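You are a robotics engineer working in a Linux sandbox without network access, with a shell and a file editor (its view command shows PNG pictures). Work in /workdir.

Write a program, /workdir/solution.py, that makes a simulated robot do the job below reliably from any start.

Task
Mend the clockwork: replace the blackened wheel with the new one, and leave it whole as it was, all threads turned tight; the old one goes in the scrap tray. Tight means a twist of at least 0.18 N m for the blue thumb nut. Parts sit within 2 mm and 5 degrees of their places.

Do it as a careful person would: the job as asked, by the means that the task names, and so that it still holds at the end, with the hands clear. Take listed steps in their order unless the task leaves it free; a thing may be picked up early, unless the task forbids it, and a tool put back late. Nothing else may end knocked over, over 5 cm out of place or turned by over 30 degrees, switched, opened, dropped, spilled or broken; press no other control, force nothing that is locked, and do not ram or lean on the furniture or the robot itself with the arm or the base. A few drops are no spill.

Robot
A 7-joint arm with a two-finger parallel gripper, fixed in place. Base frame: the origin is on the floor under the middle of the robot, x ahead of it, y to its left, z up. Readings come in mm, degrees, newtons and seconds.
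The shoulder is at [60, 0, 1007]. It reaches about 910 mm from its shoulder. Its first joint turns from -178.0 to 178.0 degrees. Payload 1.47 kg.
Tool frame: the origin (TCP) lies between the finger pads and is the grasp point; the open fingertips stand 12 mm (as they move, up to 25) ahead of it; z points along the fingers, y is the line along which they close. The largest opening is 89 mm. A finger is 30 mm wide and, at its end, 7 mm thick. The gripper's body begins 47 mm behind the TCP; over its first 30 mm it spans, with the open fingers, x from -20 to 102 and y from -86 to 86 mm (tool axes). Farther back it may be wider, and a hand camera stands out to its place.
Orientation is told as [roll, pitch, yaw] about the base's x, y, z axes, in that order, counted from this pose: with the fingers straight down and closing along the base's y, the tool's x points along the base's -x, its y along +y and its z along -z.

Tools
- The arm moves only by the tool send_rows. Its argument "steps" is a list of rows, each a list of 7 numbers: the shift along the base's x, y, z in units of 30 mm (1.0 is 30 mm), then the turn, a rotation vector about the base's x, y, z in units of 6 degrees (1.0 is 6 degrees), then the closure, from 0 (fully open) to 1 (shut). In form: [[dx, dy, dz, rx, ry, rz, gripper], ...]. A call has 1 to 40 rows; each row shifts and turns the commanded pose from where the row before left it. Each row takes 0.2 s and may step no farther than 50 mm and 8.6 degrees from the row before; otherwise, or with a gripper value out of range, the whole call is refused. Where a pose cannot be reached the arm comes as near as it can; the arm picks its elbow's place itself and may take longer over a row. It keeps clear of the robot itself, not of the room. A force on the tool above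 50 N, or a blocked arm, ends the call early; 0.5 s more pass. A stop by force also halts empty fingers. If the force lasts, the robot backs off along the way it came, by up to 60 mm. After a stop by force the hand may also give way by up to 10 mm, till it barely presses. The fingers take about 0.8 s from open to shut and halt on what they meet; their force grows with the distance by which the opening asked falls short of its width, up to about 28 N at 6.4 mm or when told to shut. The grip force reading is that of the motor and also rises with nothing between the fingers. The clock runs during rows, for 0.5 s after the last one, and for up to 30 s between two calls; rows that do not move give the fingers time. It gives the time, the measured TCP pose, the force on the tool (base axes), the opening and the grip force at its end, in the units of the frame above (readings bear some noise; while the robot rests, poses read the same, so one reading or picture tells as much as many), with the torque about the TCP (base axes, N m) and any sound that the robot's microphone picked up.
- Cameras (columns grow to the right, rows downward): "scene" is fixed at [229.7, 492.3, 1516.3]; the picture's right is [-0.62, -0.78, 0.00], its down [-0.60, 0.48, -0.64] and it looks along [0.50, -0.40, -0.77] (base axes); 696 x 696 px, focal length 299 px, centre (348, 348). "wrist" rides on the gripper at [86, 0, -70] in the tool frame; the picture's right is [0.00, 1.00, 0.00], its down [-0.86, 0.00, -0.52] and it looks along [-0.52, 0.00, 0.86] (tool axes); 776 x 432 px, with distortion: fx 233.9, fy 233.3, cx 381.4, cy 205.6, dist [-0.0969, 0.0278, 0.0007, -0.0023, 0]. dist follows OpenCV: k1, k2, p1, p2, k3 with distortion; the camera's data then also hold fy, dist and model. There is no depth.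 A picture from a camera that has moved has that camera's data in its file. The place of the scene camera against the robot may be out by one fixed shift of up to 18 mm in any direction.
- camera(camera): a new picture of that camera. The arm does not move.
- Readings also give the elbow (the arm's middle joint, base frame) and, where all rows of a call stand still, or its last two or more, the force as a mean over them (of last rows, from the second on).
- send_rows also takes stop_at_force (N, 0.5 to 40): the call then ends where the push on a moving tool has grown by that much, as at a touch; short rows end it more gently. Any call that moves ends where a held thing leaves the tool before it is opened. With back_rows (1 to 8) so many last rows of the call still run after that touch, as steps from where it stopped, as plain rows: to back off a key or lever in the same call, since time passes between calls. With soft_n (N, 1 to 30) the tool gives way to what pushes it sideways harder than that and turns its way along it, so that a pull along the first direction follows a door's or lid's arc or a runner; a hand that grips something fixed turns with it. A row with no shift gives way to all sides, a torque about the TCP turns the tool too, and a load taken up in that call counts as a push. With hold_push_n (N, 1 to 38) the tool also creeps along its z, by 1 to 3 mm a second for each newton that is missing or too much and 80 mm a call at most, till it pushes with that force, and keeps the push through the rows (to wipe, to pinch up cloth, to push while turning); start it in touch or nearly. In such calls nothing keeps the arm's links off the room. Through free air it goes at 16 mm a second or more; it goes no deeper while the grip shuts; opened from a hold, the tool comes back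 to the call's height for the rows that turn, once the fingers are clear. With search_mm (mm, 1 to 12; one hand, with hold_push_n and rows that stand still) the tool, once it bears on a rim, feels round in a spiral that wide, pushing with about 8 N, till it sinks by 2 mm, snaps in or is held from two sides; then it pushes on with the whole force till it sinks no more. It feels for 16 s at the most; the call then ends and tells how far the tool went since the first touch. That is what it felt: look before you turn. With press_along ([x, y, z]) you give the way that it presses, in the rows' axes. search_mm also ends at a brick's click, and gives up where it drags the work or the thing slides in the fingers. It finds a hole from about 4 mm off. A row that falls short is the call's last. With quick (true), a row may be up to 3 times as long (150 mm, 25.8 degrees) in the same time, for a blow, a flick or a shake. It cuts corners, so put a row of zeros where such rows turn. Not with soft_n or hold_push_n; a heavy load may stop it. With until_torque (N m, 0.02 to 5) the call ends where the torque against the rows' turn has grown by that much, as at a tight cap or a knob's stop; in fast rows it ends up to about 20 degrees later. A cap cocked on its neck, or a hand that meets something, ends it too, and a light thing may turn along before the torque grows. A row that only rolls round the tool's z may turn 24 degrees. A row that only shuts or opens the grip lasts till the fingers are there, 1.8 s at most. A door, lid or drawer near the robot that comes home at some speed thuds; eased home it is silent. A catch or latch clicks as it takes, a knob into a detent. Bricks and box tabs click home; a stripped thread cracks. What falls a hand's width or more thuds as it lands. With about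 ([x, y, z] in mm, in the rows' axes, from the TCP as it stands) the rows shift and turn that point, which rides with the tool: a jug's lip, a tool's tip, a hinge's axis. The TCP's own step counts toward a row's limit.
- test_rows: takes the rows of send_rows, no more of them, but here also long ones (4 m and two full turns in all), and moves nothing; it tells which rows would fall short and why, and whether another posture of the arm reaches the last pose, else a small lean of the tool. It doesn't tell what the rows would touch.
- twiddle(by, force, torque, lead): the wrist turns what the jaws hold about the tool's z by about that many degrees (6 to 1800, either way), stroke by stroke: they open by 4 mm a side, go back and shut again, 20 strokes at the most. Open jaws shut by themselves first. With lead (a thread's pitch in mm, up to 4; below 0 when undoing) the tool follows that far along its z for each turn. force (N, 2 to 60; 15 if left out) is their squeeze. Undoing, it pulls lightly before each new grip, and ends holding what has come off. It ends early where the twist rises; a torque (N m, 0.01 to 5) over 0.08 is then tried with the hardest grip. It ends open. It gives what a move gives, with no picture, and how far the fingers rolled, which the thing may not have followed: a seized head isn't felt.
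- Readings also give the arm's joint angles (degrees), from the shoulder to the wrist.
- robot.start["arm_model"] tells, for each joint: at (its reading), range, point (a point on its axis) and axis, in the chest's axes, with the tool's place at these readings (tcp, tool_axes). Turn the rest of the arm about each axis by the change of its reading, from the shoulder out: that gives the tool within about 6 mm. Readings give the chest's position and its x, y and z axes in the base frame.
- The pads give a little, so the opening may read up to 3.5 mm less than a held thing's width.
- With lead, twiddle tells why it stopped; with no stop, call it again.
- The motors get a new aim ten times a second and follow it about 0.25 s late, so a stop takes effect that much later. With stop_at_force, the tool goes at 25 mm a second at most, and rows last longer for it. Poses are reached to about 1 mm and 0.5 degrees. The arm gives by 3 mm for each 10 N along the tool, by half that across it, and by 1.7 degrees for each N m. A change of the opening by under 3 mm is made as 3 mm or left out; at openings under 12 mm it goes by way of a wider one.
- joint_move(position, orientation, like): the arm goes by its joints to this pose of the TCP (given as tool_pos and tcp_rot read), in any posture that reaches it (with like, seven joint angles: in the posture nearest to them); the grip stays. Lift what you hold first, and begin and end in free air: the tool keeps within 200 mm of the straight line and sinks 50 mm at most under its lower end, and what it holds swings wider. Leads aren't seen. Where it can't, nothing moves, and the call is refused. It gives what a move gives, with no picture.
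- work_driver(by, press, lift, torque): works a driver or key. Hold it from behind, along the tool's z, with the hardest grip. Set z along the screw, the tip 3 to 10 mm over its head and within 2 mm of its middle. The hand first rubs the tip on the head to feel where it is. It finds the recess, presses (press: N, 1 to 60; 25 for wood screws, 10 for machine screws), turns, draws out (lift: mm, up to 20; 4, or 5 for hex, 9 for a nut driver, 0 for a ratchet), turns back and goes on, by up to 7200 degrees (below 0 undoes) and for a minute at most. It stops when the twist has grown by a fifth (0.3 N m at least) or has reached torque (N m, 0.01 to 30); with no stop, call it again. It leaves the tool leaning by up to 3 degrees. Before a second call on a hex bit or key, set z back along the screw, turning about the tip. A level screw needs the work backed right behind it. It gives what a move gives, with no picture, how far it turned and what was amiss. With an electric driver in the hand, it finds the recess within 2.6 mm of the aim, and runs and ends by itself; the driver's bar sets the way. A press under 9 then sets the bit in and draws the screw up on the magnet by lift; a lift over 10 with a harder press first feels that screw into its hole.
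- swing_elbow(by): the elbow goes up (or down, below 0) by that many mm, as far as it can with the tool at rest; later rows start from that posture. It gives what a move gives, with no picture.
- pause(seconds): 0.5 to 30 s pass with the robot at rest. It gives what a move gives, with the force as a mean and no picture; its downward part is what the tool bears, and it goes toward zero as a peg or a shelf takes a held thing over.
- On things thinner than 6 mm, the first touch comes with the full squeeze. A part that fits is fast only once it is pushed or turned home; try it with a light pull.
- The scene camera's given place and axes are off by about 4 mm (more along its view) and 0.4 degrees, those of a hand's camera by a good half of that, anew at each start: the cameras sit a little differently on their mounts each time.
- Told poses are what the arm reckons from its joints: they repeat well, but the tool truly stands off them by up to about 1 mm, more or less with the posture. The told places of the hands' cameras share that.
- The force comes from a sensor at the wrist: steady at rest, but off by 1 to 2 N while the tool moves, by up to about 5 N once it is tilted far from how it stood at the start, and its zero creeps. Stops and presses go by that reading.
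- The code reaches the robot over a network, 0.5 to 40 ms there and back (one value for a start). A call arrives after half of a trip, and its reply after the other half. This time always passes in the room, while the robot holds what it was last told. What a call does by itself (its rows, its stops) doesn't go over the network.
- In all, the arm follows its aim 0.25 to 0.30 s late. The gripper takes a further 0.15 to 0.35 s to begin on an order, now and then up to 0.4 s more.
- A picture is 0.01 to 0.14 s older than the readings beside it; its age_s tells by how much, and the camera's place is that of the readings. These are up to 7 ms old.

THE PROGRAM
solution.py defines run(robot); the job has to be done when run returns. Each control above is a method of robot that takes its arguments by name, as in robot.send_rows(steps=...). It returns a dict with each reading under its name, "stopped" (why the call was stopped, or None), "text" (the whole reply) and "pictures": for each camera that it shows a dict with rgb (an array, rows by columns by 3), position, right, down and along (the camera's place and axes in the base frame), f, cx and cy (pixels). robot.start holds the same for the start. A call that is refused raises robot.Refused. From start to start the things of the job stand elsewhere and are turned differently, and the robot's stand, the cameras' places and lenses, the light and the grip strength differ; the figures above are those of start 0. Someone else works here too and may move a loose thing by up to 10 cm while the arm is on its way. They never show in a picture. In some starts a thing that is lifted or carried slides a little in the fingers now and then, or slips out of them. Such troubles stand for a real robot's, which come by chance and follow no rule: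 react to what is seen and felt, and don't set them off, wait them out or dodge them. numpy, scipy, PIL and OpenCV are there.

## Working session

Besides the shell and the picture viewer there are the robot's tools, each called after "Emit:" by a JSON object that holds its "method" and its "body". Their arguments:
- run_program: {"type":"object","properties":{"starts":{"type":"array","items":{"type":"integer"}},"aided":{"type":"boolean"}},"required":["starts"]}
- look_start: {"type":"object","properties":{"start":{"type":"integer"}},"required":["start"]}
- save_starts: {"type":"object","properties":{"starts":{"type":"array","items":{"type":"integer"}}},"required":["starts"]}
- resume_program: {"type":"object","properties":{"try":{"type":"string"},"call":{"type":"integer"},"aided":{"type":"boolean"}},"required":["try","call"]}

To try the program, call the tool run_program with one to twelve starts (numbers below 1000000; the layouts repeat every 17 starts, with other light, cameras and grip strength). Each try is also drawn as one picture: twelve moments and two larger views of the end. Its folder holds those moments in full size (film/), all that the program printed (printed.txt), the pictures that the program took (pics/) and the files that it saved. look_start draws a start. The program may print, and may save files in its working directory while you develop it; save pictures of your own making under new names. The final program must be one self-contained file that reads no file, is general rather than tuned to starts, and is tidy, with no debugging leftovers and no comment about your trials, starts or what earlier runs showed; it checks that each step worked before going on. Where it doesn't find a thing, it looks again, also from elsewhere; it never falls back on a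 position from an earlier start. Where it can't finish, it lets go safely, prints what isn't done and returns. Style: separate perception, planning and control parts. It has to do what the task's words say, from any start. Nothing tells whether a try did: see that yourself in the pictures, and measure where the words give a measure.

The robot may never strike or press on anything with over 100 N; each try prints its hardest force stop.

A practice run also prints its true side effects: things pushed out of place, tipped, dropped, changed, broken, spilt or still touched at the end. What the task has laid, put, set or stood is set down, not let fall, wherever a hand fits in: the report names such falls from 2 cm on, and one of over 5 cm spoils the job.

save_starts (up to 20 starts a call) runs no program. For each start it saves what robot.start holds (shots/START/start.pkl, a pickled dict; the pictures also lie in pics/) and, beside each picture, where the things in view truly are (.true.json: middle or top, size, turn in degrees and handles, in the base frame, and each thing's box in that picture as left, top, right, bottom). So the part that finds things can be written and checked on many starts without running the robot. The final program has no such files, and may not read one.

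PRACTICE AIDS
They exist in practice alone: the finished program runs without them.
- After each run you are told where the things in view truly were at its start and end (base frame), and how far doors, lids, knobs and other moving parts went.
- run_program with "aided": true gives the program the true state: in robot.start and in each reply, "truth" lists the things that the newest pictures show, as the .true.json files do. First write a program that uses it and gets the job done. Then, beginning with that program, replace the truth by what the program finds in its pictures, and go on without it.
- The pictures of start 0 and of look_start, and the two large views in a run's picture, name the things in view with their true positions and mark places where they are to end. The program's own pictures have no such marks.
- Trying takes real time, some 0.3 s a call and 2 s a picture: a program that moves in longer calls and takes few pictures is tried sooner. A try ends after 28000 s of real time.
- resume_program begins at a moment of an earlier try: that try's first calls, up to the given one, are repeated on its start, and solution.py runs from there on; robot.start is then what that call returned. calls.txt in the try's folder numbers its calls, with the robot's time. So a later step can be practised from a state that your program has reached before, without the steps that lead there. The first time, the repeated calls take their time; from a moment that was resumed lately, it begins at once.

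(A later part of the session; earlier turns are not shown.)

```bash
cd /workdir; cat dev/src/a_head.py dev/src/b_solids.py dev/src/c_things.py
```

```text
"""Mend the clockwork: swap the blackened wheel for the new one and do the thumb nuts up again.

The file has five parts: the shapes of the things, perception, planning, control and the job.
Lengths are in mm and angles in degrees; a pose is a 4 x 4 matrix in the base frame.
"""
from copy import copy
from functools import cached_property, lru_cache
from itertools import product

import cv2
import numpy as np
from scipy.spatial.transform import Rotation

UP = np.array([0.0, 0.0, 1.0])
FINGERS_DOWN = np.diag([-1.0, 1.0, -1.0])


def pose_of(position=(0, 0, 0), rotation=np.eye(3)):
    pose = np.eye(4)
    pose[:3, :3], pose[:3, 3] = rotation, position
    return pose


def turn(vector):
    return cv2.Rodrigues(np.radians(np.asarray(vector, float)))[0]


def flat_pose(x, y, z, yaw=0.0):
    return pose_of((x, y, z), turn(yaw * UP))


def apply(pose, points):
    return np.asarray(points) @ pose[:3, :3].T + pose[:3, 3]


def inverse(pose):
    return pose_of(-pose[:3, 3] @ pose[:3, :3], pose[:3, :3].T)


def shifted(pose, shift):
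    return pose_of(pose[:3, 3] + shift, pose[:3, :3])


def heading(vector):
    return np.degrees(np.arctan2(vector[1], vector[0]))


def direction(angle):
    return turn(angle * UP)[:, 0]


def tilt_of(pose):
    return np.degrees(np.arccos(np.clip(pose[2, 2], -1, 1)))


def angle_between(pose, other):
    return np.degrees(Rotation.from_matrix(pose[:3, :3].T @ other[:3, :3]).magnitude())


def wrapped(angle, period=360.0):
    return (angle + period / 2) % period - period / 2


# ======================================================================================
# Shapes
# ======================================================================================

SPACING = 2.5
SKIN = 0.3
ALL, OUTLINE, SHARP = "all edges", "all but the holes", "all but toothed rims"


@lru_cache(maxsize=None)
def circle(x, y, z, radius):
    """Points, tangents and outward normals along a level circle."""
    count = max(10, int(2 * np.pi * radius / SPACING))
    angle = np.arange(count) * 2 * np.pi / count
    out = np.stack([np.cos(angle), np.sin(angle), np.zeros(count)], 1)
    return out * radius + [x, y, z], np.cross(UP, out), out


def segment(start, end):
    """Points and tangents along a straight edge."""
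    span = np.subtract(end, start)
    count = max(2, int(np.linalg.norm(span) / SPACING))
    points = start + span * ((np.arange(count) + 0.5) / count)[:, None]
    return points, np.tile(span / np.linalg.norm(span), (count, 1))


def crossing(start, step, low, high):
    """Between which fractions of its length a line lies between two bounds."""
    step = np.where(np.abs(step) < 1e-9, 1e-9, step)
    first, second = (low - start) / step, (high - start) / step
    return np.minimum(first, second), np.maximum(first, second)


class Cylinder:
    """An upright cylinder; `holes` are (x, y, radius). A thin one shows only its outline."""

    def __init__(self, x, y, radius, low, high, holes=(), drawn=True, toothed=False):
        self.centre, self.radius, self.low, self.high = np.array([x, y, 0.0]), radius, low, high
        self.holes, self.drawn, self.toothed = holes, drawn, toothed

    def corners(self):
        return np.concatenate([circle(*self.centre[:2], z, self.radius)[0] for z in (self.low, self.high)])

    def edges(self, eye, detail):
        found, thick = [], self.high - self.low > 6
        for z, face_seen in ((self.high, eye[2] > self.high), (self.low, eye[2] < self.low)):
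            points, tangents, out = circle(*self.centre[:2], z, self.radius)
            wall_seen = np.sum((eye - points) * out, 1) > 0
            keep = (wall_seen | face_seen) if thick else (wall_seen != face_seen)
            keep &= not (self.toothed and detail == SHARP)
            found.append((points[keep], tangents[keep]))
            if face_seen and detail != OUTLINE:
                found += [circle(self.centre[0] + x, self.centre[1] + y, z, r)[:2] for x, y, r in self.holes]
        towards = (eye - self.centre) * [1, 1, 0]
        distance = np.linalg.norm(towards)
        if thick and distance > 3 * self.radius:
            for side in (-1, 1):
                angle = heading(towards) + side * np.degrees(np.arccos(self.radius / distance))
                foot = self.centre + self.radius * direction(angle)
                found.append(segment(foot + self.low * UP, foot + self.high * UP))
        return found

    def hides(self, points, eye):
        ray = eye - points
        enter, leave = crossing(points[:, 2], ray[:, 2], self.low + SKIN, self.high - SKIN)
        enter, leave = np.maximum(enter, 0), np.minimum(leave, 1)
        offset, flat = (points - self.centre)[:, :2], ray[:, :2]
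        nearest = np.clip(-np.sum(offset * flat, 1) / (np.sum(flat * flat, 1) + 1e-9), enter, leave)
        gap = np.linalg.norm(offset + nearest[:, None] * flat, axis=1)
        return (enter < leave) & (gap < self.radius - SKIN)


class Box:
    """A box between two corners; `holes` are (x, y, radius). Its level edges are drawn."""

    def __init__(self, low, high, holes=(), drawn=True):
        self.low, self.high = np.array(low, float), np.array(high, float)
        self.holes, self.drawn = holes, drawn

    def corners(self):
        return np.array(list(product(*zip(self.low, self.high))))

    def edges(self, eye, detail):
        (x0, y0, z0), (x1, y1, z1) = self.low, self.high
        corners = np.array([[x0, y0, 0], [x1, y0, 0], [x1, y1, 0], [x0, y1, 0], [x0, y0, 0]])
        found, thick = [], z1 - z0 > 6
        for z, face_seen in ((z1, eye[2] > z1), (z0, eye[2] < z0)):
            for start, end in zip(corners[:-1], corners[1:]):
                wall_seen = (eye - start) @ np.cross(end - start, UP) > 0
                if (wall_seen or face_seen) if thick else (wall_seen != face_seen):
                    found.append(segment(start + z * UP, end + z * UP))
            if face_seen and detail != OUTLINE:
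                found += [circle(x, y, z, r)[:2] for x, y, r in self.holes]
        return found

    def hides(self, points, eye):
        enter, leave = crossing(points, eye - points, self.low + SKIN, self.high - SKIN)
        return np.maximum(enter.max(1), 0) < np.minimum(leave.min(1), 1)


def hidden(solids, points, eye):
    """Which points the solids hide from the eye, all in one frame."""
    return np.any([solid.hides(points, eye) for solid in solids], axis=0)


def outline(solids, pose, eye, detail=ALL):
    """Points and tangents, in the base frame, of the edges that a thing shows to the eye."""
    eye = apply(inverse(pose), eye)
    found = [edge for solid in solids if solid.drawn for edge in solid.edges(eye, detail)]
    points, tangents = (np.concatenate(part) for part in zip(*found))
    keep = ~hidden(solids, points, eye)
    return apply(pose, points[keep]), tangents[keep] @ pose[:3, :3].T


BENCH = 780.0
STUDS = (-72.0, 72.0)
PINS = (-32.0, 0.0, 32.0)
PLATE_TOP, PILLAR_TOP, PIN_TOP, BRIDGE_TOP, STUD_TOP, CLOCK_TOP = 26.0, 57.0, 63.0, 65.0, 75.0, 78.0
PITCH, THREAD_LENGTH = 1.0, 6.0
TRAY_FLOOR = 4.0
FULLY_OPEN = 88.7
PAD_HALF_WIDTH = 15.0
BRASS, COPPER, STEEL = ((0.5, 1), (0, 0.42)), ((0.3, 0.72), (0, 0.45)), ((0.64, 1.2), (0.4, 1.3))
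BLACKENED, BLUE, RED = ((0.78, 1.2), (0.35, 1)), ((0.6, 3), (0.65, 5)), ((0, 0.6), (0.1, 0.6))


def fingertips(opening):
    """How far the fingertips stand ahead of the TCP."""
    return float(np.interp(opening, [16, 26, 40, 60, FULLY_OPEN], [25.1, 24.9, 24.1, 21.0, 12.1]))


def hand_shape(opening):
    """The fingers and the gripper's body, in the tool frame."""
    tip, solids = fingertips(opening), [Box((-23, -48, -170), (23, 48, -44))]
    for front, back, thickness in ((0, 18, 7), (18, 38, 12), (38, 52, 22), (52, 80, 46)):
        for side in (-1, 1):
            near, far = sorted((side * (opening / 2 - 0.5), side * (opening / 2 + thickness)))
            solids.append(Box((-PAD_HALF_WIDTH, near, tip - back), (PAD_HALF_WIDTH, far, tip - front)))
    return solids


@lru_cache(maxsize=None)
def hand_points(opening):
    """Points that fill the hand, with its knuckles, its camera and the wrist, in the tool frame."""
    knuckles = 60 + 0.3 * opening
    boxes = hand_shape(opening) + [Box((-15, -knuckles, -90), (15, knuckles, -47)),
                                   Box((20, -25, -100), (102, 25, -47)), Box((-55, -55, -300), (55, 55, -150))]
    clouds = []
    for box in boxes:
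        spacing = 6 if box.high[2] > -30 else 10
        counts = np.clip((box.high - box.low) // spacing + 2, 2, 8).astype(int)
        clouds.append(list(product(*map(np.linspace, box.low, box.high, counts))))
    return np.concatenate(clouds)


class Thing:
    """Something on the bench: its shape, its looks, and where it was last seen.

    `period` is the turn about its axis after which it looks the same (0 if it is round).
    `rests` are the tilts at which it can lie on a level surface.
    `paints` are (points, tint); a tint bounds the green and the blue as shares of the red.
    """

    def __init__(self, name, solids, radius, height, period, rests=(0,), paints=()):
        self.name, self.solids, self.radius, self.height = name, solids, radius, height
        self.period, self.rests, self.paints = period, rests, paints
        self.pose, self.mounted, self.doubtful = None, False, False

    @property
    def is_long(self):
        return self.radius > 5 * self.height

    def middle(self, pose=None):
        return apply(self.pose if pose is None else pose, [0, 0, self.height / 2])

    def corners(self, pose):
        return apply(pose, np.concatenate([solid.corners() for solid in self.solids]))

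    def underside(self, pose):
        return self.corners(pose)[:, 2].min()


class Part(Thing):
    """A piece of the clockwork that the robot handles; its first solid is its main body.

    `seat` is its place in the clockwork, and `entry` the height at which it meets its pin or stud.
    The fingers take it by its neck, which begins at the height `neck` and has the given `width`.
    """

    def __init__(self, *shape, seat, entry, neck, width, **looks):
        super().__init__(*shape, **looks)
        self.seat, self.entry, self.neck, self.width = np.array(seat), entry, neck, width
        self.opening, self.mounted = width + 12, True


def rings(radius, *heights):
    return np.concatenate([circle(0, 0, z, radius)[0] for z in heights])


def wheel(name, pin, radius, face, hole_radius, pinion, tint):
    """A toothed disc with five holes, a hub of the same metal above it and a steel pinion below."""
    hub, top, back = 5.75, 30.2, face - 3
    holes = [(*(0.615 * radius * direction(angle)[:2]), hole_radius) for angle in range(0, 360, 72)]
    solids = [Cylinder(0, 0, radius, back, face, holes, toothed=True),
              Cylinder(0, 0, hub, face, top, [(0, 0, 1.8)]),
              Cylinder(0, 0, pinion, 0, back, [(0, 0, 2.1)], toothed=True)]
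    rests = (0, heading((radius - pinion, back)), heading((hub - radius, top - face)), 180)
    paints = [(rings(0.87 * radius, back, face), tint), (rings(4, top), tint), (rings(4, 0), STEEL)]
    return Part(name, solids, radius + 1, 30.0, 72, rests=rests, paints=paints,
                seat=(pin, 0, PLATE_TOP), entry=PIN_TOP, neck=max(17.0, face + 2), width=2 * hub)


def thumb_nut(name, stud):
    solids = [Cylinder(0, 0, 12.45, 2.7, 12.7, [(0, 0, 3.2)]), Cylinder(0, 0, 7, 0, 2.7, [(0, 0, 4.0)])]
    return Part(name, solids, 13, 13.0, 0, rests=(0, 90, 180),
                paints=[(rings(9, 2.7, 12.7), BLUE)],
                seat=(stud, 0, BRIDGE_TOP), entry=STUD_TOP, neck=2.0, width=25.0)


def bridge():
    holes = [(x, 0, 2.8) for x in PINS] + [(x, 0, 4.2) for x in STUDS]
    return Part("bridge", [Box((-83.7, -7.9, 0.3), (83.7, 7.9, 7.8), holes)], 84, 8.0, 180, rests=(0, 90),
                seat=(0, 0, PILLAR_TOP), entry=STUD_TOP, neck=1.2, width=16.0)


def clockwork(whole):
    """The plate with what is fixed to it, and if whole with its bridge and nuts.

    The origin is on the bench under the middle pin; x runs from the worn wheel to the silver one.
    """
    solids = [Box((-85.6, -33.8, 23), (85.6, 93.5, PLATE_TOP)), Box((-80, -28, 0), (80, 88, 23), drawn=False),
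              Cylinder(-32, 47.2, 40, 27.1, 29.3), Cylinder(-32, 47.2, 17.9, 29.3, 48.2),
              Cylinder(-32, 47.2, 11.5, 48.2, 51.1), Cylinder(45, 50, 17.1, 33.6, 35.6)]
    solids += [Cylinder(x, 0, 5.7, PLATE_TOP, PILLAR_TOP) for x in STUDS]
    solids += [Cylinder(x, 0, 1.5, PLATE_TOP, PIN_TOP, drawn=False) for x in PINS]
    solids += [Cylinder(-32, 47.2, 3, 51.1, 62, drawn=False)]
    if whole:
        solids += [Box((-83.7, -7.9, 57.3), (83.7, 7.9, 64.8), [(x, 0, 2.8) for x in PINS]),
                   Box((-58, -24, PLATE_TOP), (53, 24, 42), drawn=False)]
        solids += [Cylinder(x, 0, 12.45, 67.7, 77.7, [(0, 0, 3.2)]) for x in STUDS]
    else:
        solids += [Cylinder(x, 0, 3, PILLAR_TOP, STUD_TOP, drawn=False) for x in STUDS]
    return Thing("clockwork", solids, 127, CLOCK_TOP, 360)


def scrap_tray():
    return Thing("scrap tray", [Box((-49, -44, 1), (49, 44, 22))], 67, 22.0, 180, paints=[(rings(34, 22), RED)])


class Scene:
    """What the robot knows of the bench."""

    def __init__(self):
        self.clock, self.tray, self.bridge = clockwork(False), scrap_tray(), bridge()
        self.old = wheel("blackened wheel", PINS[0], 25.6, 8.2, 5.0, 7.2, BLACKENED)
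        self.new = wheel("new wheel", PINS[0], 25.6, 8.2, 5.0, 7.2, BRASS)
        self.copper = wheel("copper wheel", PINS[1], 23.3, 14.2, 4.65, 6.2, COPPER)
        self.silver = wheel("silver wheel", PINS[2], 20.5, 20.3, 3.85, 7.7, STEEL)
        self.nuts = [thumb_nut("first thumb nut", STUDS[0]), thumb_nut("second thumb nut", STUDS[1])]
        self.parts = [self.old, self.new, self.copper, self.silver, self.bridge, *self.nuts]
        self.new.mounted = False

    def seat_of(self, part):
        return self.clock.pose @ pose_of(part.seat)

    def rise_of(self, part):
        return part.pose[2, 3] - self.seat_of(part)[2, 3]

    def is_seated(self, part, rest=0.0):
        return part.mounted and not part.doubtful and self.rise_of(part) < rest + 2.5

    def seat_is_free_for(self, part):
        return not any(other.mounted and np.array_equal(other.seat, part.seat)
                       for other in self.parts if other is not part)

    def is_in_tray(self, part):
        middle = apply(inverse(self.tray.pose), part.middle())
        return bool(np.all(np.abs(middle) < self.tray.solids[0].high + [-12, -12, 6]))

    def put_clock(self, pose):
        """Records the clockwork's pose; the parts on it go along."""
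        before, self.clock.pose = self.clock.pose, pose
        for part in self.parts:
            if part.mounted:
                part.pose = self.seat_of(part) if part.pose is None else pose @ inverse(before) @ part.pose

    def record(self, thing, pose):
        """Records where a thing has been found; the bridge, whose ends look alike, is taken not to have swapped them."""
        if thing is self.clock:
            self.put_clock(pose)
            return
        if thing.is_long and pose[:, 0] @ thing.pose[:, 0] < 0:
            pose = pose @ flat_pose(0, 0, 0, 180)
        thing.pose, thing.doubtful = pose, False
        if thing in self.parts:
            off = thing.corners(inverse(self.seat_of(thing)) @ pose).mean(0)
            askew = thing.is_long and abs(pose[:3, 0] @ self.clock.pose[:3, 1]) > 0.03
            thing.mounted = bool(np.hypot(*off[:2]) < 1.5 and tilt_of(pose) < 4 and not askew)

    def things(self, *but):
        return [thing for thing in (self.clock, self.tray, *self.parts) if thing.pose is not None and thing not in but]

    def screens(self, thing):
        """The shapes and poses of what stands near enough to hide some of a thing."""
        return [(other.solids, other.pose) for other in self.things(thing, self.tray)
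                if np.linalg.norm(other.middle() - thing.middle()) < other.radius + thing.radius + 40]
```

```bash
cd /workdir; cat dev/src/d_vision.py dev/src/e_search.py
```

```text
# ======================================================================================
# Perception
# ======================================================================================

class View:
    """A wrist picture, with the camera's data and the hand's state when it was taken.

    `mount` is the correction to the camera's told place: a shift and a turn in its own axes.
    The array is shared by all views, so that a calibration serves the older ones too.
    """

    def __init__(self, picture, tool, opening, mount):
        self.rgb, self.tool, self.mount = picture["rgb"], tool, mount
        self.hand = hand_shape(opening)
        axes = np.stack([picture[key] for key in ("right", "down", "along")], 1)
        self.told = pose_of(picture["position"], Rotation.from_matrix(axes).as_matrix())
        self.focal = np.array([picture["f"], picture.get("fy", picture["f"])])
        self.middle = np.array([picture["cx"], picture["cy"]])
        self.distortion = [float(k) for k in picture.get("dist", [0] * 5)]
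        self.fields, self.explained = {}, np.zeros(self.rgb.shape[:2], np.uint8)

    def without(self, things):
        """A copy that is blind to the outlines of known things, so that these pass for nothing else."""
        blind = copy(self)
        blind.fields, blind.explained = {}, self.explained.copy()
        placed = [(thing.solids, thing.pose) for thing in things]
        for solids, pose in placed:
            _, pixels, normals = self.edges(solids, pose, placed, OUTLINE)
            along = 2 * normals[:, ::-1] * [1, -1]
            cv2.polylines(blind.explained, list(np.int32(np.round(np.stack([pixels - along, pixels + along], 1)))),
                          False, 1, 3)
        return blind

    def camera(self, extra=np.zeros(6)):
        mount = self.mount + extra
        return self.told @ pose_of(mount[:3], turn(mount[3:]))

    @property
    def eye(self):
        return self.camera()[:3, 3]

    def pixels(self, points, extra=np.zeros(6)):
        """Where points of the base frame appear; those behind the camera land far outside."""
        back = inverse(self.camera(extra)).astype(points.dtype)
        x, y, depth = np.moveaxis(apply(back, points), -1, 0)
        x, y = x / np.maximum(depth, 1), y / np.maximum(depth, 1)
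        square = np.minimum(x * x + y * y, 6)
        k1, k2, p1, p2, k3 = self.distortion
        scale = 1 + square * (k1 + square * (k2 + square * k3))
        bent = np.stack([x * scale + 2 * p1 * x * y + p2 * (square + 2 * x * x),
                         y * scale + 2 * p2 * x * y + p1 * (square + 2 * y * y)], -1)
        return np.where(depth[..., None] > 1, bent * self.focal + self.middle, -1e3).astype(np.float32)

    def sees(self, points):
        """Which points are in the picture and not behind the hand."""
        pixels, back = self.pixels(points), inverse(self.tool)
        inside = np.all((pixels > 4) & (pixels < np.array(self.rgb.shape[1::-1]) - 5), axis=1)
        return inside & ~hidden(self.hand, apply(back, points), apply(back, self.eye))

    def covered(self, clouds):
        """The pixels on or next to convex bodies, each given by its corners."""
        mask = np.zeros(self.rgb.shape[:2], np.uint8)
        for pixels in map(self.pixels, clouds):
            if pixels.min() > -999:
                cv2.fillConvexPoly(mask, cv2.convexHull(pixels.astype(np.int32)), 1)
        return cv2.dilate(mask, np.ones((5, 5), np.uint8)) > 0

    @cached_property
    def clear(self):
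        """The pixels that the hand leaves free."""
        before_camera = [np.maximum(box.corners(), [-np.inf, -np.inf, -62]) for box in self.hand]
        return np.uint8(~self.covered([apply(self.tool, corners) for corners in before_camera]))

    def gradients(self, blur):
        image = cv2.GaussianBlur(self.rgb.astype(np.float32), (0, 0), blur)
        return [cv2.Sobel(image, cv2.CV_32F, *order, scale=1 / 8) for order in ((1, 0), (0, 1))]

    @cached_property
    def slopes(self):
        """The three colours' gradients along the columns and along the rows."""
        return self.gradients(0.7)

    def grain(self, spread):
        """The direction of edges as a doubled angle, its length near 1 on any clear edge."""
        if spread not in self.fields:
            across, down = self.gradients(1.0)
            xx, yy, xy = (np.sum(a * b, 2) for a, b in ((across, across), (down, down), (across, down)))
            light = cv2.GaussianBlur(self.rgb.max(2).astype(np.float32), (0, 0), 3)
            floor = (1.5 + light / 50) ** 2
            field = np.dstack([xx - yy, 2 * xy]) / (xx + yy + floor)[..., None]
            self.fields[spread] = cv2.GaussianBlur(field * (self.clear > self.explained)[..., None], (0, 0), spread)
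        return self.fields[spread]

    def edges(self, solids, pose, others=(), detail=ALL, whole=False):
        """The visible edge points of a thing, their pixels and their normals in the picture.

        `others` are (solids, pose) that may hide it; `whole` keeps what this view is blind to.
        """
        points, tangents = outline(solids, pose, self.eye, detail)
        keep = np.full(len(points), True)
        if not whole and len(points):
            keep = self.sees(points) & (sample(self.explained, self.pixels(points)[None])[0] == 0)
        for other_solids, other_pose in others:
            back = inverse(other_pose)
            keep &= ~hidden(other_solids, apply(back, points), apply(back, self.eye))
        points, tangents = points[keep], tangents[keep]
        pixels = self.pixels(points)
        along = self.pixels(points + tangents) - pixels
        along /= np.linalg.norm(along, axis=1, keepdims=True) + 1e-9
        return points, pixels, np.stack([-along[:, 1], along[:, 0]], 1)


def sample(image, pixels):
    """Image values at pixels that are given as rows x columns x 2."""
    return cv2.remap(image, np.ascontiguousarray(pixels, np.float32), None, cv2.INTER_LINEAR)


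def edge_offsets(view, pixels, normals, reach):
    """How far along its normal the best edge lies from each pixel, and how clear that edge is."""
    steps = np.arange(-reach - 0.5, reach + 0.75, 0.5)
    line = pixels[:, None] + steps[None, :, None] * normals[:, None]
    along = normals[:, None, ::-1] * [1, -1]
    across, down = view.slopes
    slope = sum(sample(across, line + side * along) * normals[:, None, :1]
                + sample(down, line + side * along) * normals[:, None, 1:]
                for side in (-2, -1, 0, 1, 2)) / 5
    strength = np.linalg.norm(slope, axis=2)
    before, here, after = strength[:, :-2], strength[:, 1:-1], strength[:, 2:]
    merit = np.where((here >= before) & (here > after), here, 0) * np.exp(-(steps[1:-1] / reach) ** 2)
    best = np.arange(len(pixels)), merit.argmax(1)
    bend = np.minimum(before[best] - 2 * here[best] + after[best], -1e-6)
    offsets = steps[1:-1][best[1]] + 0.25 * np.clip((before[best] - after[best]) / bend, -1, 1)
    return offsets, (merit[best] > 0) * here[best] ** 2 / (here[best] ** 2 + 16)


def nudged(pose, change):
    """A pose shifted and turned along its own axes."""
    return pose @ pose_of(change[:3], turn(change[3:]))


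def fit(solids, pose, views, freedom, reaches, frame=None, others=(), detail=ALL, mount_freedom=(0,) * 6):
    """Moves a thing's pose until its edges lie on those of the pictures.

    `freedom` is the spread allowed along and about the axes of `frame`, by default the thing's own;
    0 holds it fast. With `mount_freedom` the camera's mount is corrected as well.
    """
    spread = np.concatenate([freedom, mount_freedom])
    free = np.flatnonzero(spread)
    frame = pose if frame is None else frame
    within, change = inverse(frame) @ pose, np.zeros(6)
    for reach in reaches:
        slopes, misses, weights = [], [], []
        for view in views:
            points, pixels, normals = view.edges(solids, pose, others, detail)
            if len(points) < 5:
                continue
            local = apply(inverse(nudged(frame, change)), points)
            moves = [view.pixels(apply(nudged(frame, change + step[:6]), local), step[6:]) - pixels
                     for step in 0.2 * np.eye(12)[free]]
            offsets, clarity = edge_offsets(view, pixels, normals, reach)
            slopes.append(np.stack([np.sum(move * normals, 1) / 0.2 for move in moves], 1))
            misses.append(offsets)
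            weights.append(clarity)
        if not slopes:
            break
        slopes, misses, weights = (np.concatenate(part) for part in (slopes, misses, weights))
        so_far = np.concatenate([change, views[0].mount])[free]
        stiffness, step = np.diag(spread[free] ** -2.0), np.zeros(len(free))
        for _ in range(6):
            trust = weights / (1 + ((misses - slopes @ step) / (0.3 * reach)) ** 2) ** 2
            step = np.linalg.solve(slopes.T @ (trust[:, None] * slopes) + stiffness,
                                   slopes.T @ (trust * misses) - stiffness @ so_far)
        update = np.zeros(12)
        update[free] = step
        change += update[:6]
        views[0].mount += update[6:]
        pose = nudged(frame, change) @ within
    return pose


def ballot(normals):
    """Normals as doubled angles, weighted so that no one direction of edge carries the vote."""
    doubled = np.stack([normals[:, 0] ** 2 - normals[:, 1] ** 2, 2 * normals[:, 0] * normals[:, 1]], 1)
    crowding = np.mean(np.exp(3 * (doubled @ doubled.T - 1)), 1)
    weights = 1 / np.maximum(crowding, 0.15)
    return doubled * (weights / max(weights.mean(), 2))[:, None]


def match(solids, pose, views, others=(), blur=0.6, unseen=0.0):
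    """How well the pictures bear out a pose: near 0 for chance, near 1 if all edges are there.

    `unseen` is the share of the edges that are out of sight which counts as missing.
    """
    votes = [np.zeros(10)]
    for view in views:
        points, pixels, normals = view.edges(solids, pose, others)
        if unseen:
            votes.append(np.zeros(int(unseen * (len(outline(solids, pose, view.eye)[0]) - len(points)))))
        if len(points):
            votes.append(np.sum(sample(view.grain(blur), pixels[None])[0] * ballot(normals), 1))
    return float(np.concatenate(votes).mean())


def resting_poses(thing):
    """The ways in which a thing may lie on the bench over the base's origin, in one list for each of its rests."""
    groups = []
    for rest in thing.rests:
        tilted = pose_of(rotation=turn((rest, 0, 0)))
        period = 360 if 0 < rest < 180 and not thing.is_long else thing.period * (thing.period > 90)
        groups.append([flat_pose(*-thing.middle(turned)[:2], BENCH - thing.underside(turned) * (rest > 0)) @ turned
                       for yaw in np.arange(0, max(period, 1), 6 if thing.radius > 40 else 20)
                       for turned in [flat_pose(0, 0, 0, yaw) @ tilted]])
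    return groups


def any_poses(part):
    """The attitudes that a fall may give a part, in lists of like ones, with its middle at the base's origin."""
    if part.is_long:
        groups = [list(product(heading(part.pose[:, 0]) + np.arange(-28, 29, 4), range(-24, 25, 6), [roll]))
                  for roll in (0, 45, 90, 135)]
    else:
        groups = [[(yaw, 0, tilt) for tilt in tilts
                   for yaw in np.linspace(0, 360, int(17 * np.sin(np.radians(tilt))) + 1, endpoint=False)]
                  for tilts in ((0, 20), (40, 60), (80, 100), (120, 140), (160, 180))]
    return [[pose_of(BENCH * UP, turned) @ pose_of(-part.middle(np.eye(4)))
             for turned in Rotation.from_euler("ZYX", group, degrees=True).as_matrix()] for group in groups]


def scan(thing, groups, views, centre, radius, levels, step, count):
    """The best few placings of each group of poses, round a centre and at some levels, by their sketched edges.

    Tile by tile, each picture's edges are spread over a block of cells in space, where all poses look them up.
    """
    tiles, cell = int(np.ceil(radius / (16 * step))), step / 2
    ticks = np.arange(-np.ceil(radius / tiles / step), radius / tiles / step) * step
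    shifts = np.array(list(product(ticks, ticks, levels)))
    corners = np.concatenate([thing.corners(pose) for group in groups for pose in group])
    low, high = corners.min(0) + shifts.min(0) - step, corners.max(0) + shifts.max(0) + 2 * step
    block = np.stack(np.meshgrid(*map(np.arange, low, high, [cell] * 3), indexing="ij"), -1)
    strides = np.array(block.strides[:3]) // block.strides[2]
    starts, found = np.round(shifts / cell).astype(int) @ strides, [[] for _ in groups]
    for offset in product((np.arange(tiles) - (tiles - 1) / 2) * 2 * radius / tiles, repeat=2):
        middle = np.array([*(centre[:2] + offset), 0])
        places, fields = shifts + middle + corners.mean(0), []
        for view in views:
            if np.any(seen := view.sees(places)):
                spread = max(0.6, round(0.8 * step * view.focal[0] / np.linalg.norm(places.mean(0) - view.eye)) / 2)
                thin = view.grain(spread) - view.grain(3 * spread + 2)
                field = sample(thin, view.pixels(np.float32(block + middle).reshape(len(block), -1, 3)))
                fields.append((view, seen, field.view(np.complex64).ravel()))
        cover = sum(seen for _, seen, _ in fields) + 0.3
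        for group, peaks in zip(groups, found):
            for pose in group if fields else ():
                scores = np.zeros(len(shifts))
                for view, seen, field in fields:
                    points, _, normals = view.edges(thing.solids, shifted(pose, middle + np.mean(levels) * UP),
                                                    detail=OUTLINE, whole=True)
                    pick = np.linspace(0, len(points) - 1, min(len(points), 60)).astype(int)
                    cells = np.round((points[pick] - middle - np.mean(levels) * UP - low) / cell).astype(int) @ strides
                    votes = field.take(starts[seen, None] + cells).view(np.float32)
                    scores[seen] += votes @ np.float32(ballot(normals[pick])).ravel() / len(pick)
                scores /= cover
                peaks += [(scores[i], shifted(pose, middle + shifts[i])) for i in np.argpartition(-scores, 30)[:30]]
    return [pose for peaks in found for pose in distinct(thing, peaks, 2.5 * step, count)]


def distinct(thing, findings, gap, count, least_score=0.0, by_tilt=True):
    """The poses of the best few findings that differ well in place, or else in tilt."""
    chosen = []
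    for score, pose in sorted(findings, key=lambda finding: -finding[0]):
        if len(chosen) == count or score <= least_score:
            break
        if all(np.linalg.norm(thing.middle(pose) - thing.middle(other)) > gap
               or (by_tilt and pose[:3, 2] @ other[:3, 2] < 0.8) for other in chosen):
            chosen.append(pose)
    return chosen


def refine(thing, pose, views, freedom, axes=None, others=()):
    """Fits a thing from a rough pose and gives the score and the pose.

    `freedom` is the spread along x, y and z and about x and y, in the thing's own axes or in `axes`.
    """
    is_wheel, frame = 0 < thing.period < 90, pose_of(thing.middle(pose), pose[:3, :3] if axes is None else axes)
    pose = fit(thing.solids, pose, views, [*freedom, 5], (5, 4, 3), frame, others, OUTLINE if is_wheel else ALL)
    if is_wheel:
        pose = max((nudged(pose, [0, 0, 0, 0, 0, angle]) for angle in range(0, thing.period, 6)),
                   key=lambda spun: match(thing.solids, spun, views, others, blur=1.5))
    pose = fit(thing.solids, pose, views, [*freedom, 5], (3, 2, 2), frame, others)
    return match(thing.solids, pose, views, others), pose


def best_of(findings):
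    """The (score, pose) with the highest score."""
    return max(findings, key=lambda finding: finding[0], default=(0.0, None))


def colour_at(view, points):
    """The median colour of a picture at those of the points that it shows, or None."""
    points = points[view.sees(points)]
    if len(points) < 5:
        return None
    return np.median(sample(view.rgb, view.pixels(points)[None])[0], 0)


def off_colour(thing, pose, views):
    """How many of a thing's painted patches show their tint in none of the views; glare is not judged."""
    count = 0
    for points, tint in thing.paints:
        shown = [points[~hidden(thing.solids, points, apply(inverse(pose), view.eye))] for view in views]
        colours = [colour_at(view, apply(pose, patch)) for view, patch in zip(views, shown)]
        shares = [colour[1:] / max(colour[0], 1) for colour in colours if colour is not None and colour.max() < 235]
        low, high = np.transpose(tint)
        count += bool(shares) and not any(np.all((low <= share) & (share <= high)) for share in shares)
    return count


def slid_and_rolled(bar, pose, views):
    """The best of the poses that show a bar with much the same outline."""
    frame = pose_of(bar.middle(pose), pose[:3, :3])
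    pose = fit(bar.solids, pose, views, [0, 4, 4, 15, 4, 4], (5, 4, 3, 3), frame, detail=OUTLINE)
    frame = pose_of(bar.middle(pose), pose[:3, :3])
    poses = (nudged(frame, [slide, 0, 0, roll, 0, 0]) @ inverse(frame) @ pose
             for slide in range(-24, 25, 3) for roll in (-15, 0, 15))
    pose = max(poses, key=lambda pose: match(bar.solids, pose, views, blur=1.5, unseen=0.2))
    return pose if tilt_of(pose) < 90 else nudged(pose, [0, 0, bar.height, 180, 0, 0])


def at_rest(thing, pose):
    """The pose nearest to a given one in which a thing would lie on the bench."""
    rest = min(thing.rests, key=lambda rest: abs(rest - tilt_of(pose)))
    aside = heading(pose[2, :2] * [not thing.is_long, 1])
    upward = np.sin(np.radians(rest)) * direction(aside) + np.cos(np.radians(rest)) * UP
    turned = pose_of(rotation=pose[:3, :3] @ Rotation.align_vectors(pose[2, :3], upward)[0].as_matrix())
    turned = shifted(turned, thing.middle(pose) - thing.middle(turned))
    return shifted(turned, (BENCH - (thing.underside(turned) if rest else turned[2, 3])) * UP)


def buried(thing, pose, others):
    """The share of a thing's core that would be inside others."""
    corners = thing.corners(pose)
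    core = np.linspace(corners, thing.middle(pose), 5)[1:-1].reshape(-1, 3)
    return sum(hidden(solids, *[apply(inverse(at), core)] * 2).mean() for solids, at in others)


def search(thing, views, centre, radius, known=(), aloft=False, count=6):
    """The scores and poses at which a loose thing may lie round a centre, the likeliest first.

    With `aloft` it may also have fallen on other things near the centre, in any attitude. A pose scores a
    little less if it is off colour or not at rest on the bench, and far less if it is sunk in anything or floats.
    """
    views, others = [view.without(known) for view in views], [(other.solids, other.pose) for other in known]
    is_part, grid = isinstance(thing, Part), Grid(centre, radius + 200, 4.0)
    supports = grid.grown(grid.draw([(other, other.pose) for other in known]), 12)
    step, levels = (4 if thing.is_long else 3, (0, 9)) if is_part else (7, (0,))
    roughs, found = scan(thing, resting_poses(thing), views, centre, radius, levels, step, count), []
    if aloft:
        roughs += scan(thing, any_poses(thing), views, centre, 60, np.arange(12, 84, step), step, count)

    def weigh(pose, doubt):
        doubt += 0.07 * off_colour(thing, pose, views) + buried(thing, pose, others)
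        found.append((match(thing.solids, pose, views, others, unseen=0.2) - doubt, pose))

    for rough in roughs:
        if thing.is_long:
            rough = slid_and_rolled(thing, rough, views)
        if thing.underside(rough) < BENCH + 6:
            weigh(refine(thing, at_rest(thing, rough), views, [step + 1, step + 1, 0, 0, 0], np.eye(3))[1], 0)
        if is_part:
            _, pose = refine(thing, rough, views, [4, 4, 4, 12, 3] if thing.is_long else [4, 4, 4, 8, 8])
            raised = thing.underside(pose) - BENCH
            floats = raised - grid.read(supports, thing.corners(pose)).max()
            weigh(pose, 0.06 + max(-raised - 1.5, 0) / 8 + max(floats - 14, 0) / 40)
    return sorted(found, key=lambda finding: -finding[0])


def right_way_up(nut, pose, views):
    """Tells a nut that stands on its collar from one that lies on its face: that is lower, and shows the collar."""
    if 4 < tilt_of(pose) < 176 or nut.underside(pose) > BENCH + 2.5:
        return pose
    body, collar = nut.solids
    _, upright = refine(nut, flat_pose(*pose[:2, 3], BENCH - collar.high / 2), views, [4, 4, 4, 0, 0])
    flipped = nudged(upright, [0, 0, body.low + body.high, 180, 0, 0])
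    shown = match([Cylinder(0, 0, collar.radius, collar.low, collar.high)], flipped, views, [([body], flipped)])
    return at_rest(nut, flipped if BENCH - upright[2, 3] + 16 * shown > 3.7 else upright)


def calibrate(pose, views):
    """Fits the whole clockwork together with the camera's mount."""
    solids = clockwork(True).solids
    pose = fit(solids, pose, views, [8, 8, 0, 0, 0, 4], (9, 7, 5, 4, 3, 2, 2, 2), mount_freedom=[2.5] * 3 + [0.3] * 3)
    return match(solids, pose, views), pose


def track_clock(scene, views):
    """Fits the clockwork near the place where it was last seen."""
    clock, others = scene.clock, scene.screens(scene.clock)
    flat = flat_pose(*clock.pose[:2, 3], BENCH, heading(clock.pose[:, 0]))
    pose = fit(clock.solids, flat, views, [3, 3, 0.7, 0, 0, 2], (6, 4, 3, 2, 2), others=others)
    return match(clock.solids, pose, views, others), pose


def on_its_pin(scene, part, views):
    """Fits a part that is on its pin or stud, at any height."""
    others = [(thing.solids, thing.pose) for thing in scene.things(part, scene.tray)
              if thing is scene.clock or thing.mounted]
    return best_of(refine(part, shifted(scene.seat_of(part), rise * UP), views, [0.15, 0.15, 3, 0, 0], others=others)
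                   for rise in np.arange(0, 15, 3.5))


def levelled(pose):
    """A nearly upright pose made quite upright, and put on the bench if it is nearly there."""
    if tilt_of(pose) > 4:
        return pose
    return flat_pose(*pose[:2, 3], BENCH if abs(pose[2, 3] - BENCH) < 2.5 else pose[2, 3], heading(pose[:, 0]))


def confirm(scene, thing, view):
    """Fits a loose thing near the place where it was last seen."""
    if not isinstance(thing, Part):
        freedom = [7, 7, 0, 0, 0]
    elif tilt_of(thing.pose) < 0.1:
        freedom = [3, 3, 0, 0, 0]
    else:
        freedom = [1.5, 1.5, 1.5, 1, 1]
    return refine(thing, thing.pose, [view], freedom, others=scene.screens(thing))


def in_hand(part, view):
    """Fits a held part, which may have slid down between the pads.

    A shift towards the camera would look just like a slide, so none is allowed for.
    """
    axes = Rotation.align_vectors([part.pose[:3, 2], view.tool[:3, 1]], [UP, (0, 1, 0)], [np.inf, 1])[0].as_matrix()

    def attempt(slide):
        _, pose = refine(part, nudged(part.pose, [0, 0, -slide, 0, 0, 0]), [view], [0, 1.5, 3, 0, 0], axes)
        pose = fit(part.solids, pose, [view], [0, 1.5, 3, 0, 0, 3 * (part.period > 0)], (2, 2, 1.5),
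                   pose_of(part.middle(pose), axes), detail=SHARP)
        return match(part.solids, pose, [view]), pose

    score, pose = best_of(attempt(slide) for slide in (0, 3.5, 7))
    slid = (part.pose - pose)[:3, 3] @ pose[:3, 2]
    return score, pose if abs(slid) > 2 else shifted(pose, slid * pose[:3, 2])


def hsv(rgb):
    return cv2.cvtColor(np.float32(rgb), cv2.COLOR_RGB2HSV)


def keep_large(mask, area):
    """The connected patches of a mask that have at least so many cells."""
    _, labels, stats, _ = cv2.connectedComponentsWithStats(mask.astype(np.uint8), connectivity=4)
    return (stats[:, cv2.CC_STAT_AREA] >= area)[labels] & (labels > 0)


class Grid:
    """Square cells that lie on the bench round a centre."""

    def __init__(self, centre, half, cell):
        self.corner, self.cell, ticks = np.subtract(centre[:2], half), cell, np.arange(0, 2 * half, cell)
        self.points = np.dstack([*np.meshgrid(*(self.corner[:, None] + ticks)), np.full((len(ticks),) * 2, BENCH)])

    def disc(self, radius):
        size = 2 * int(round(radius / self.cell)) + 1
        return cv2.getStructuringElement(cv2.MORPH_ELLIPSE, (size, size))

    def grown(self, grid, radius):
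        return cv2.dilate(np.float32(grid), self.disc(radius)).astype(grid.dtype)

    def cells(self, points):
        """The columns and rows under points of the base frame."""
        cells = np.round((np.asarray(points)[..., :2] - self.corner) / self.cell).astype(np.int32)
        return np.clip(cells, 0, len(self.points) - 1)

    def read(self, grid, points):
        cells = self.cells(points)
        return grid[cells[..., 1], cells[..., 0]]

    def draw(self, placed):
        """A height grid of things at given poses."""
        heights = np.zeros(self.points.shape[:2], np.float32)
        clouds = [apply(pose, solid.corners()) for thing, pose in placed for solid in thing.solids]
        for cloud in sorted(clouds, key=lambda cloud: cloud[:, 2].max()):
            cv2.fillConvexPoly(heights, cv2.convexHull(self.cells(cloud)), float(cloud[:, 2].max() - BENCH))
        return heights

    def clash(self, heights, tool, opening):
        """How deep the hand would be in the obstacles of a height grid."""
        points = apply(tool, hand_points(round(opening)))
        return np.maximum(self.read(heights, points) + BENCH - points[:, 2], 0).sum() / 20


class BenchMap(Grid):
    """A top view of the bench.

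    `inland` is each cell's distance behind the front edge. `fixed` is the height that the hand has to
    allow for what is neither bare wood nor a thing of the job: wide patches may be tall, the rest is low.
    """

    CLUTTER, TALL = 45.0, 230.0

    def __init__(self, views, scene):
        super().__init__((0, 0), 1100, 4.0)
        ring = circle(*apply(scene.clock.pose, [0, 30, 0]), 150)[0]
        colours = [colour for view in views if (colour := colour_at(view, ring)) is not None]
        wood = hsv([[np.median(colours, 0)]])[0, 0]
        votes, voters, glares, screens = np.sum([self.vote(view, wood, scene) for view in views], 0)
        bare = keep_large((votes > 0) & (votes >= 0.5 * voters), 1500)
        self.inland = self.behind_front_edge(bare)
        footprints = self.draw([(thing, thing.pose) for thing in scene.things()]) > 0
        known = self.grown(footprints, 16) | self.grown((voters == 0) & (screens > 0), 24)
        taken = keep_large(~bare & ~known, 10) & (self.inland > 8)
        doubtful = taken & ~((voters == 0) & (glares > 0))
        tall = self.grown(cv2.morphologyEx(doubtful.astype(np.uint8), cv2.MORPH_OPEN, self.disc(44)), 20)
        self.fixed = np.maximum(taken * self.CLUTTER, (tall & taken) * self.TALL).astype(np.float32)

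    def vote(self, view, wood, scene):
        """The cells that a view shows as bare wood, can judge, loses in glare and has behind known things."""
        hue, saturation, value = cv2.split(hsv(cv2.GaussianBlur(view.rgb, (0, 0), 1.0)))
        slope = np.sqrt(sum(np.sum(part ** 2, 2) for part in view.gradients(1.0)))
        even = slope < 3 + value / 45
        like_wood = even & (np.abs(wrapped(hue - wood[0])) < 10) & (saturation > 0.7 * wood[1])
        glare = even & ~like_wood & (value > wood[2])
        screen = view.covered(apply(thing.pose, solid.corners()) for thing in scene.things() for solid in thing.solids)
        pixels = view.pixels(self.points)
        steep = np.linalg.norm((self.points - view.eye)[..., :2], axis=2) < 1.7 * (view.eye[2] - BENCH)
        judged, dazzled, screened = (steep & (sample(view.clear & mask, pixels) > 0)
                                     for mask in (~glare & ~screen, glare, screen))
        shown = (judged & (sample(like_wood.astype(np.uint8), pixels) > 0)).astype(np.uint8)
        return keep_large(cv2.morphologyEx(shown, cv2.MORPH_OPEN, self.disc(8)), 500), judged, dazzled, screened

    def behind_front_edge(self, bare):
        """The front edge is the line, facing the robot, that most of the bare wood's border lies on."""
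        places = self.points[bare]
        normals = [direction(angle) for angle in np.arange(-90, 90, 0.5)]
        normal = max(normals, key=lambda normal: np.sum(places @ normal < np.percentile(places @ normal, 0.3) + 10))
        return self.points @ normal - np.percentile(places @ normal, 0.3)
```

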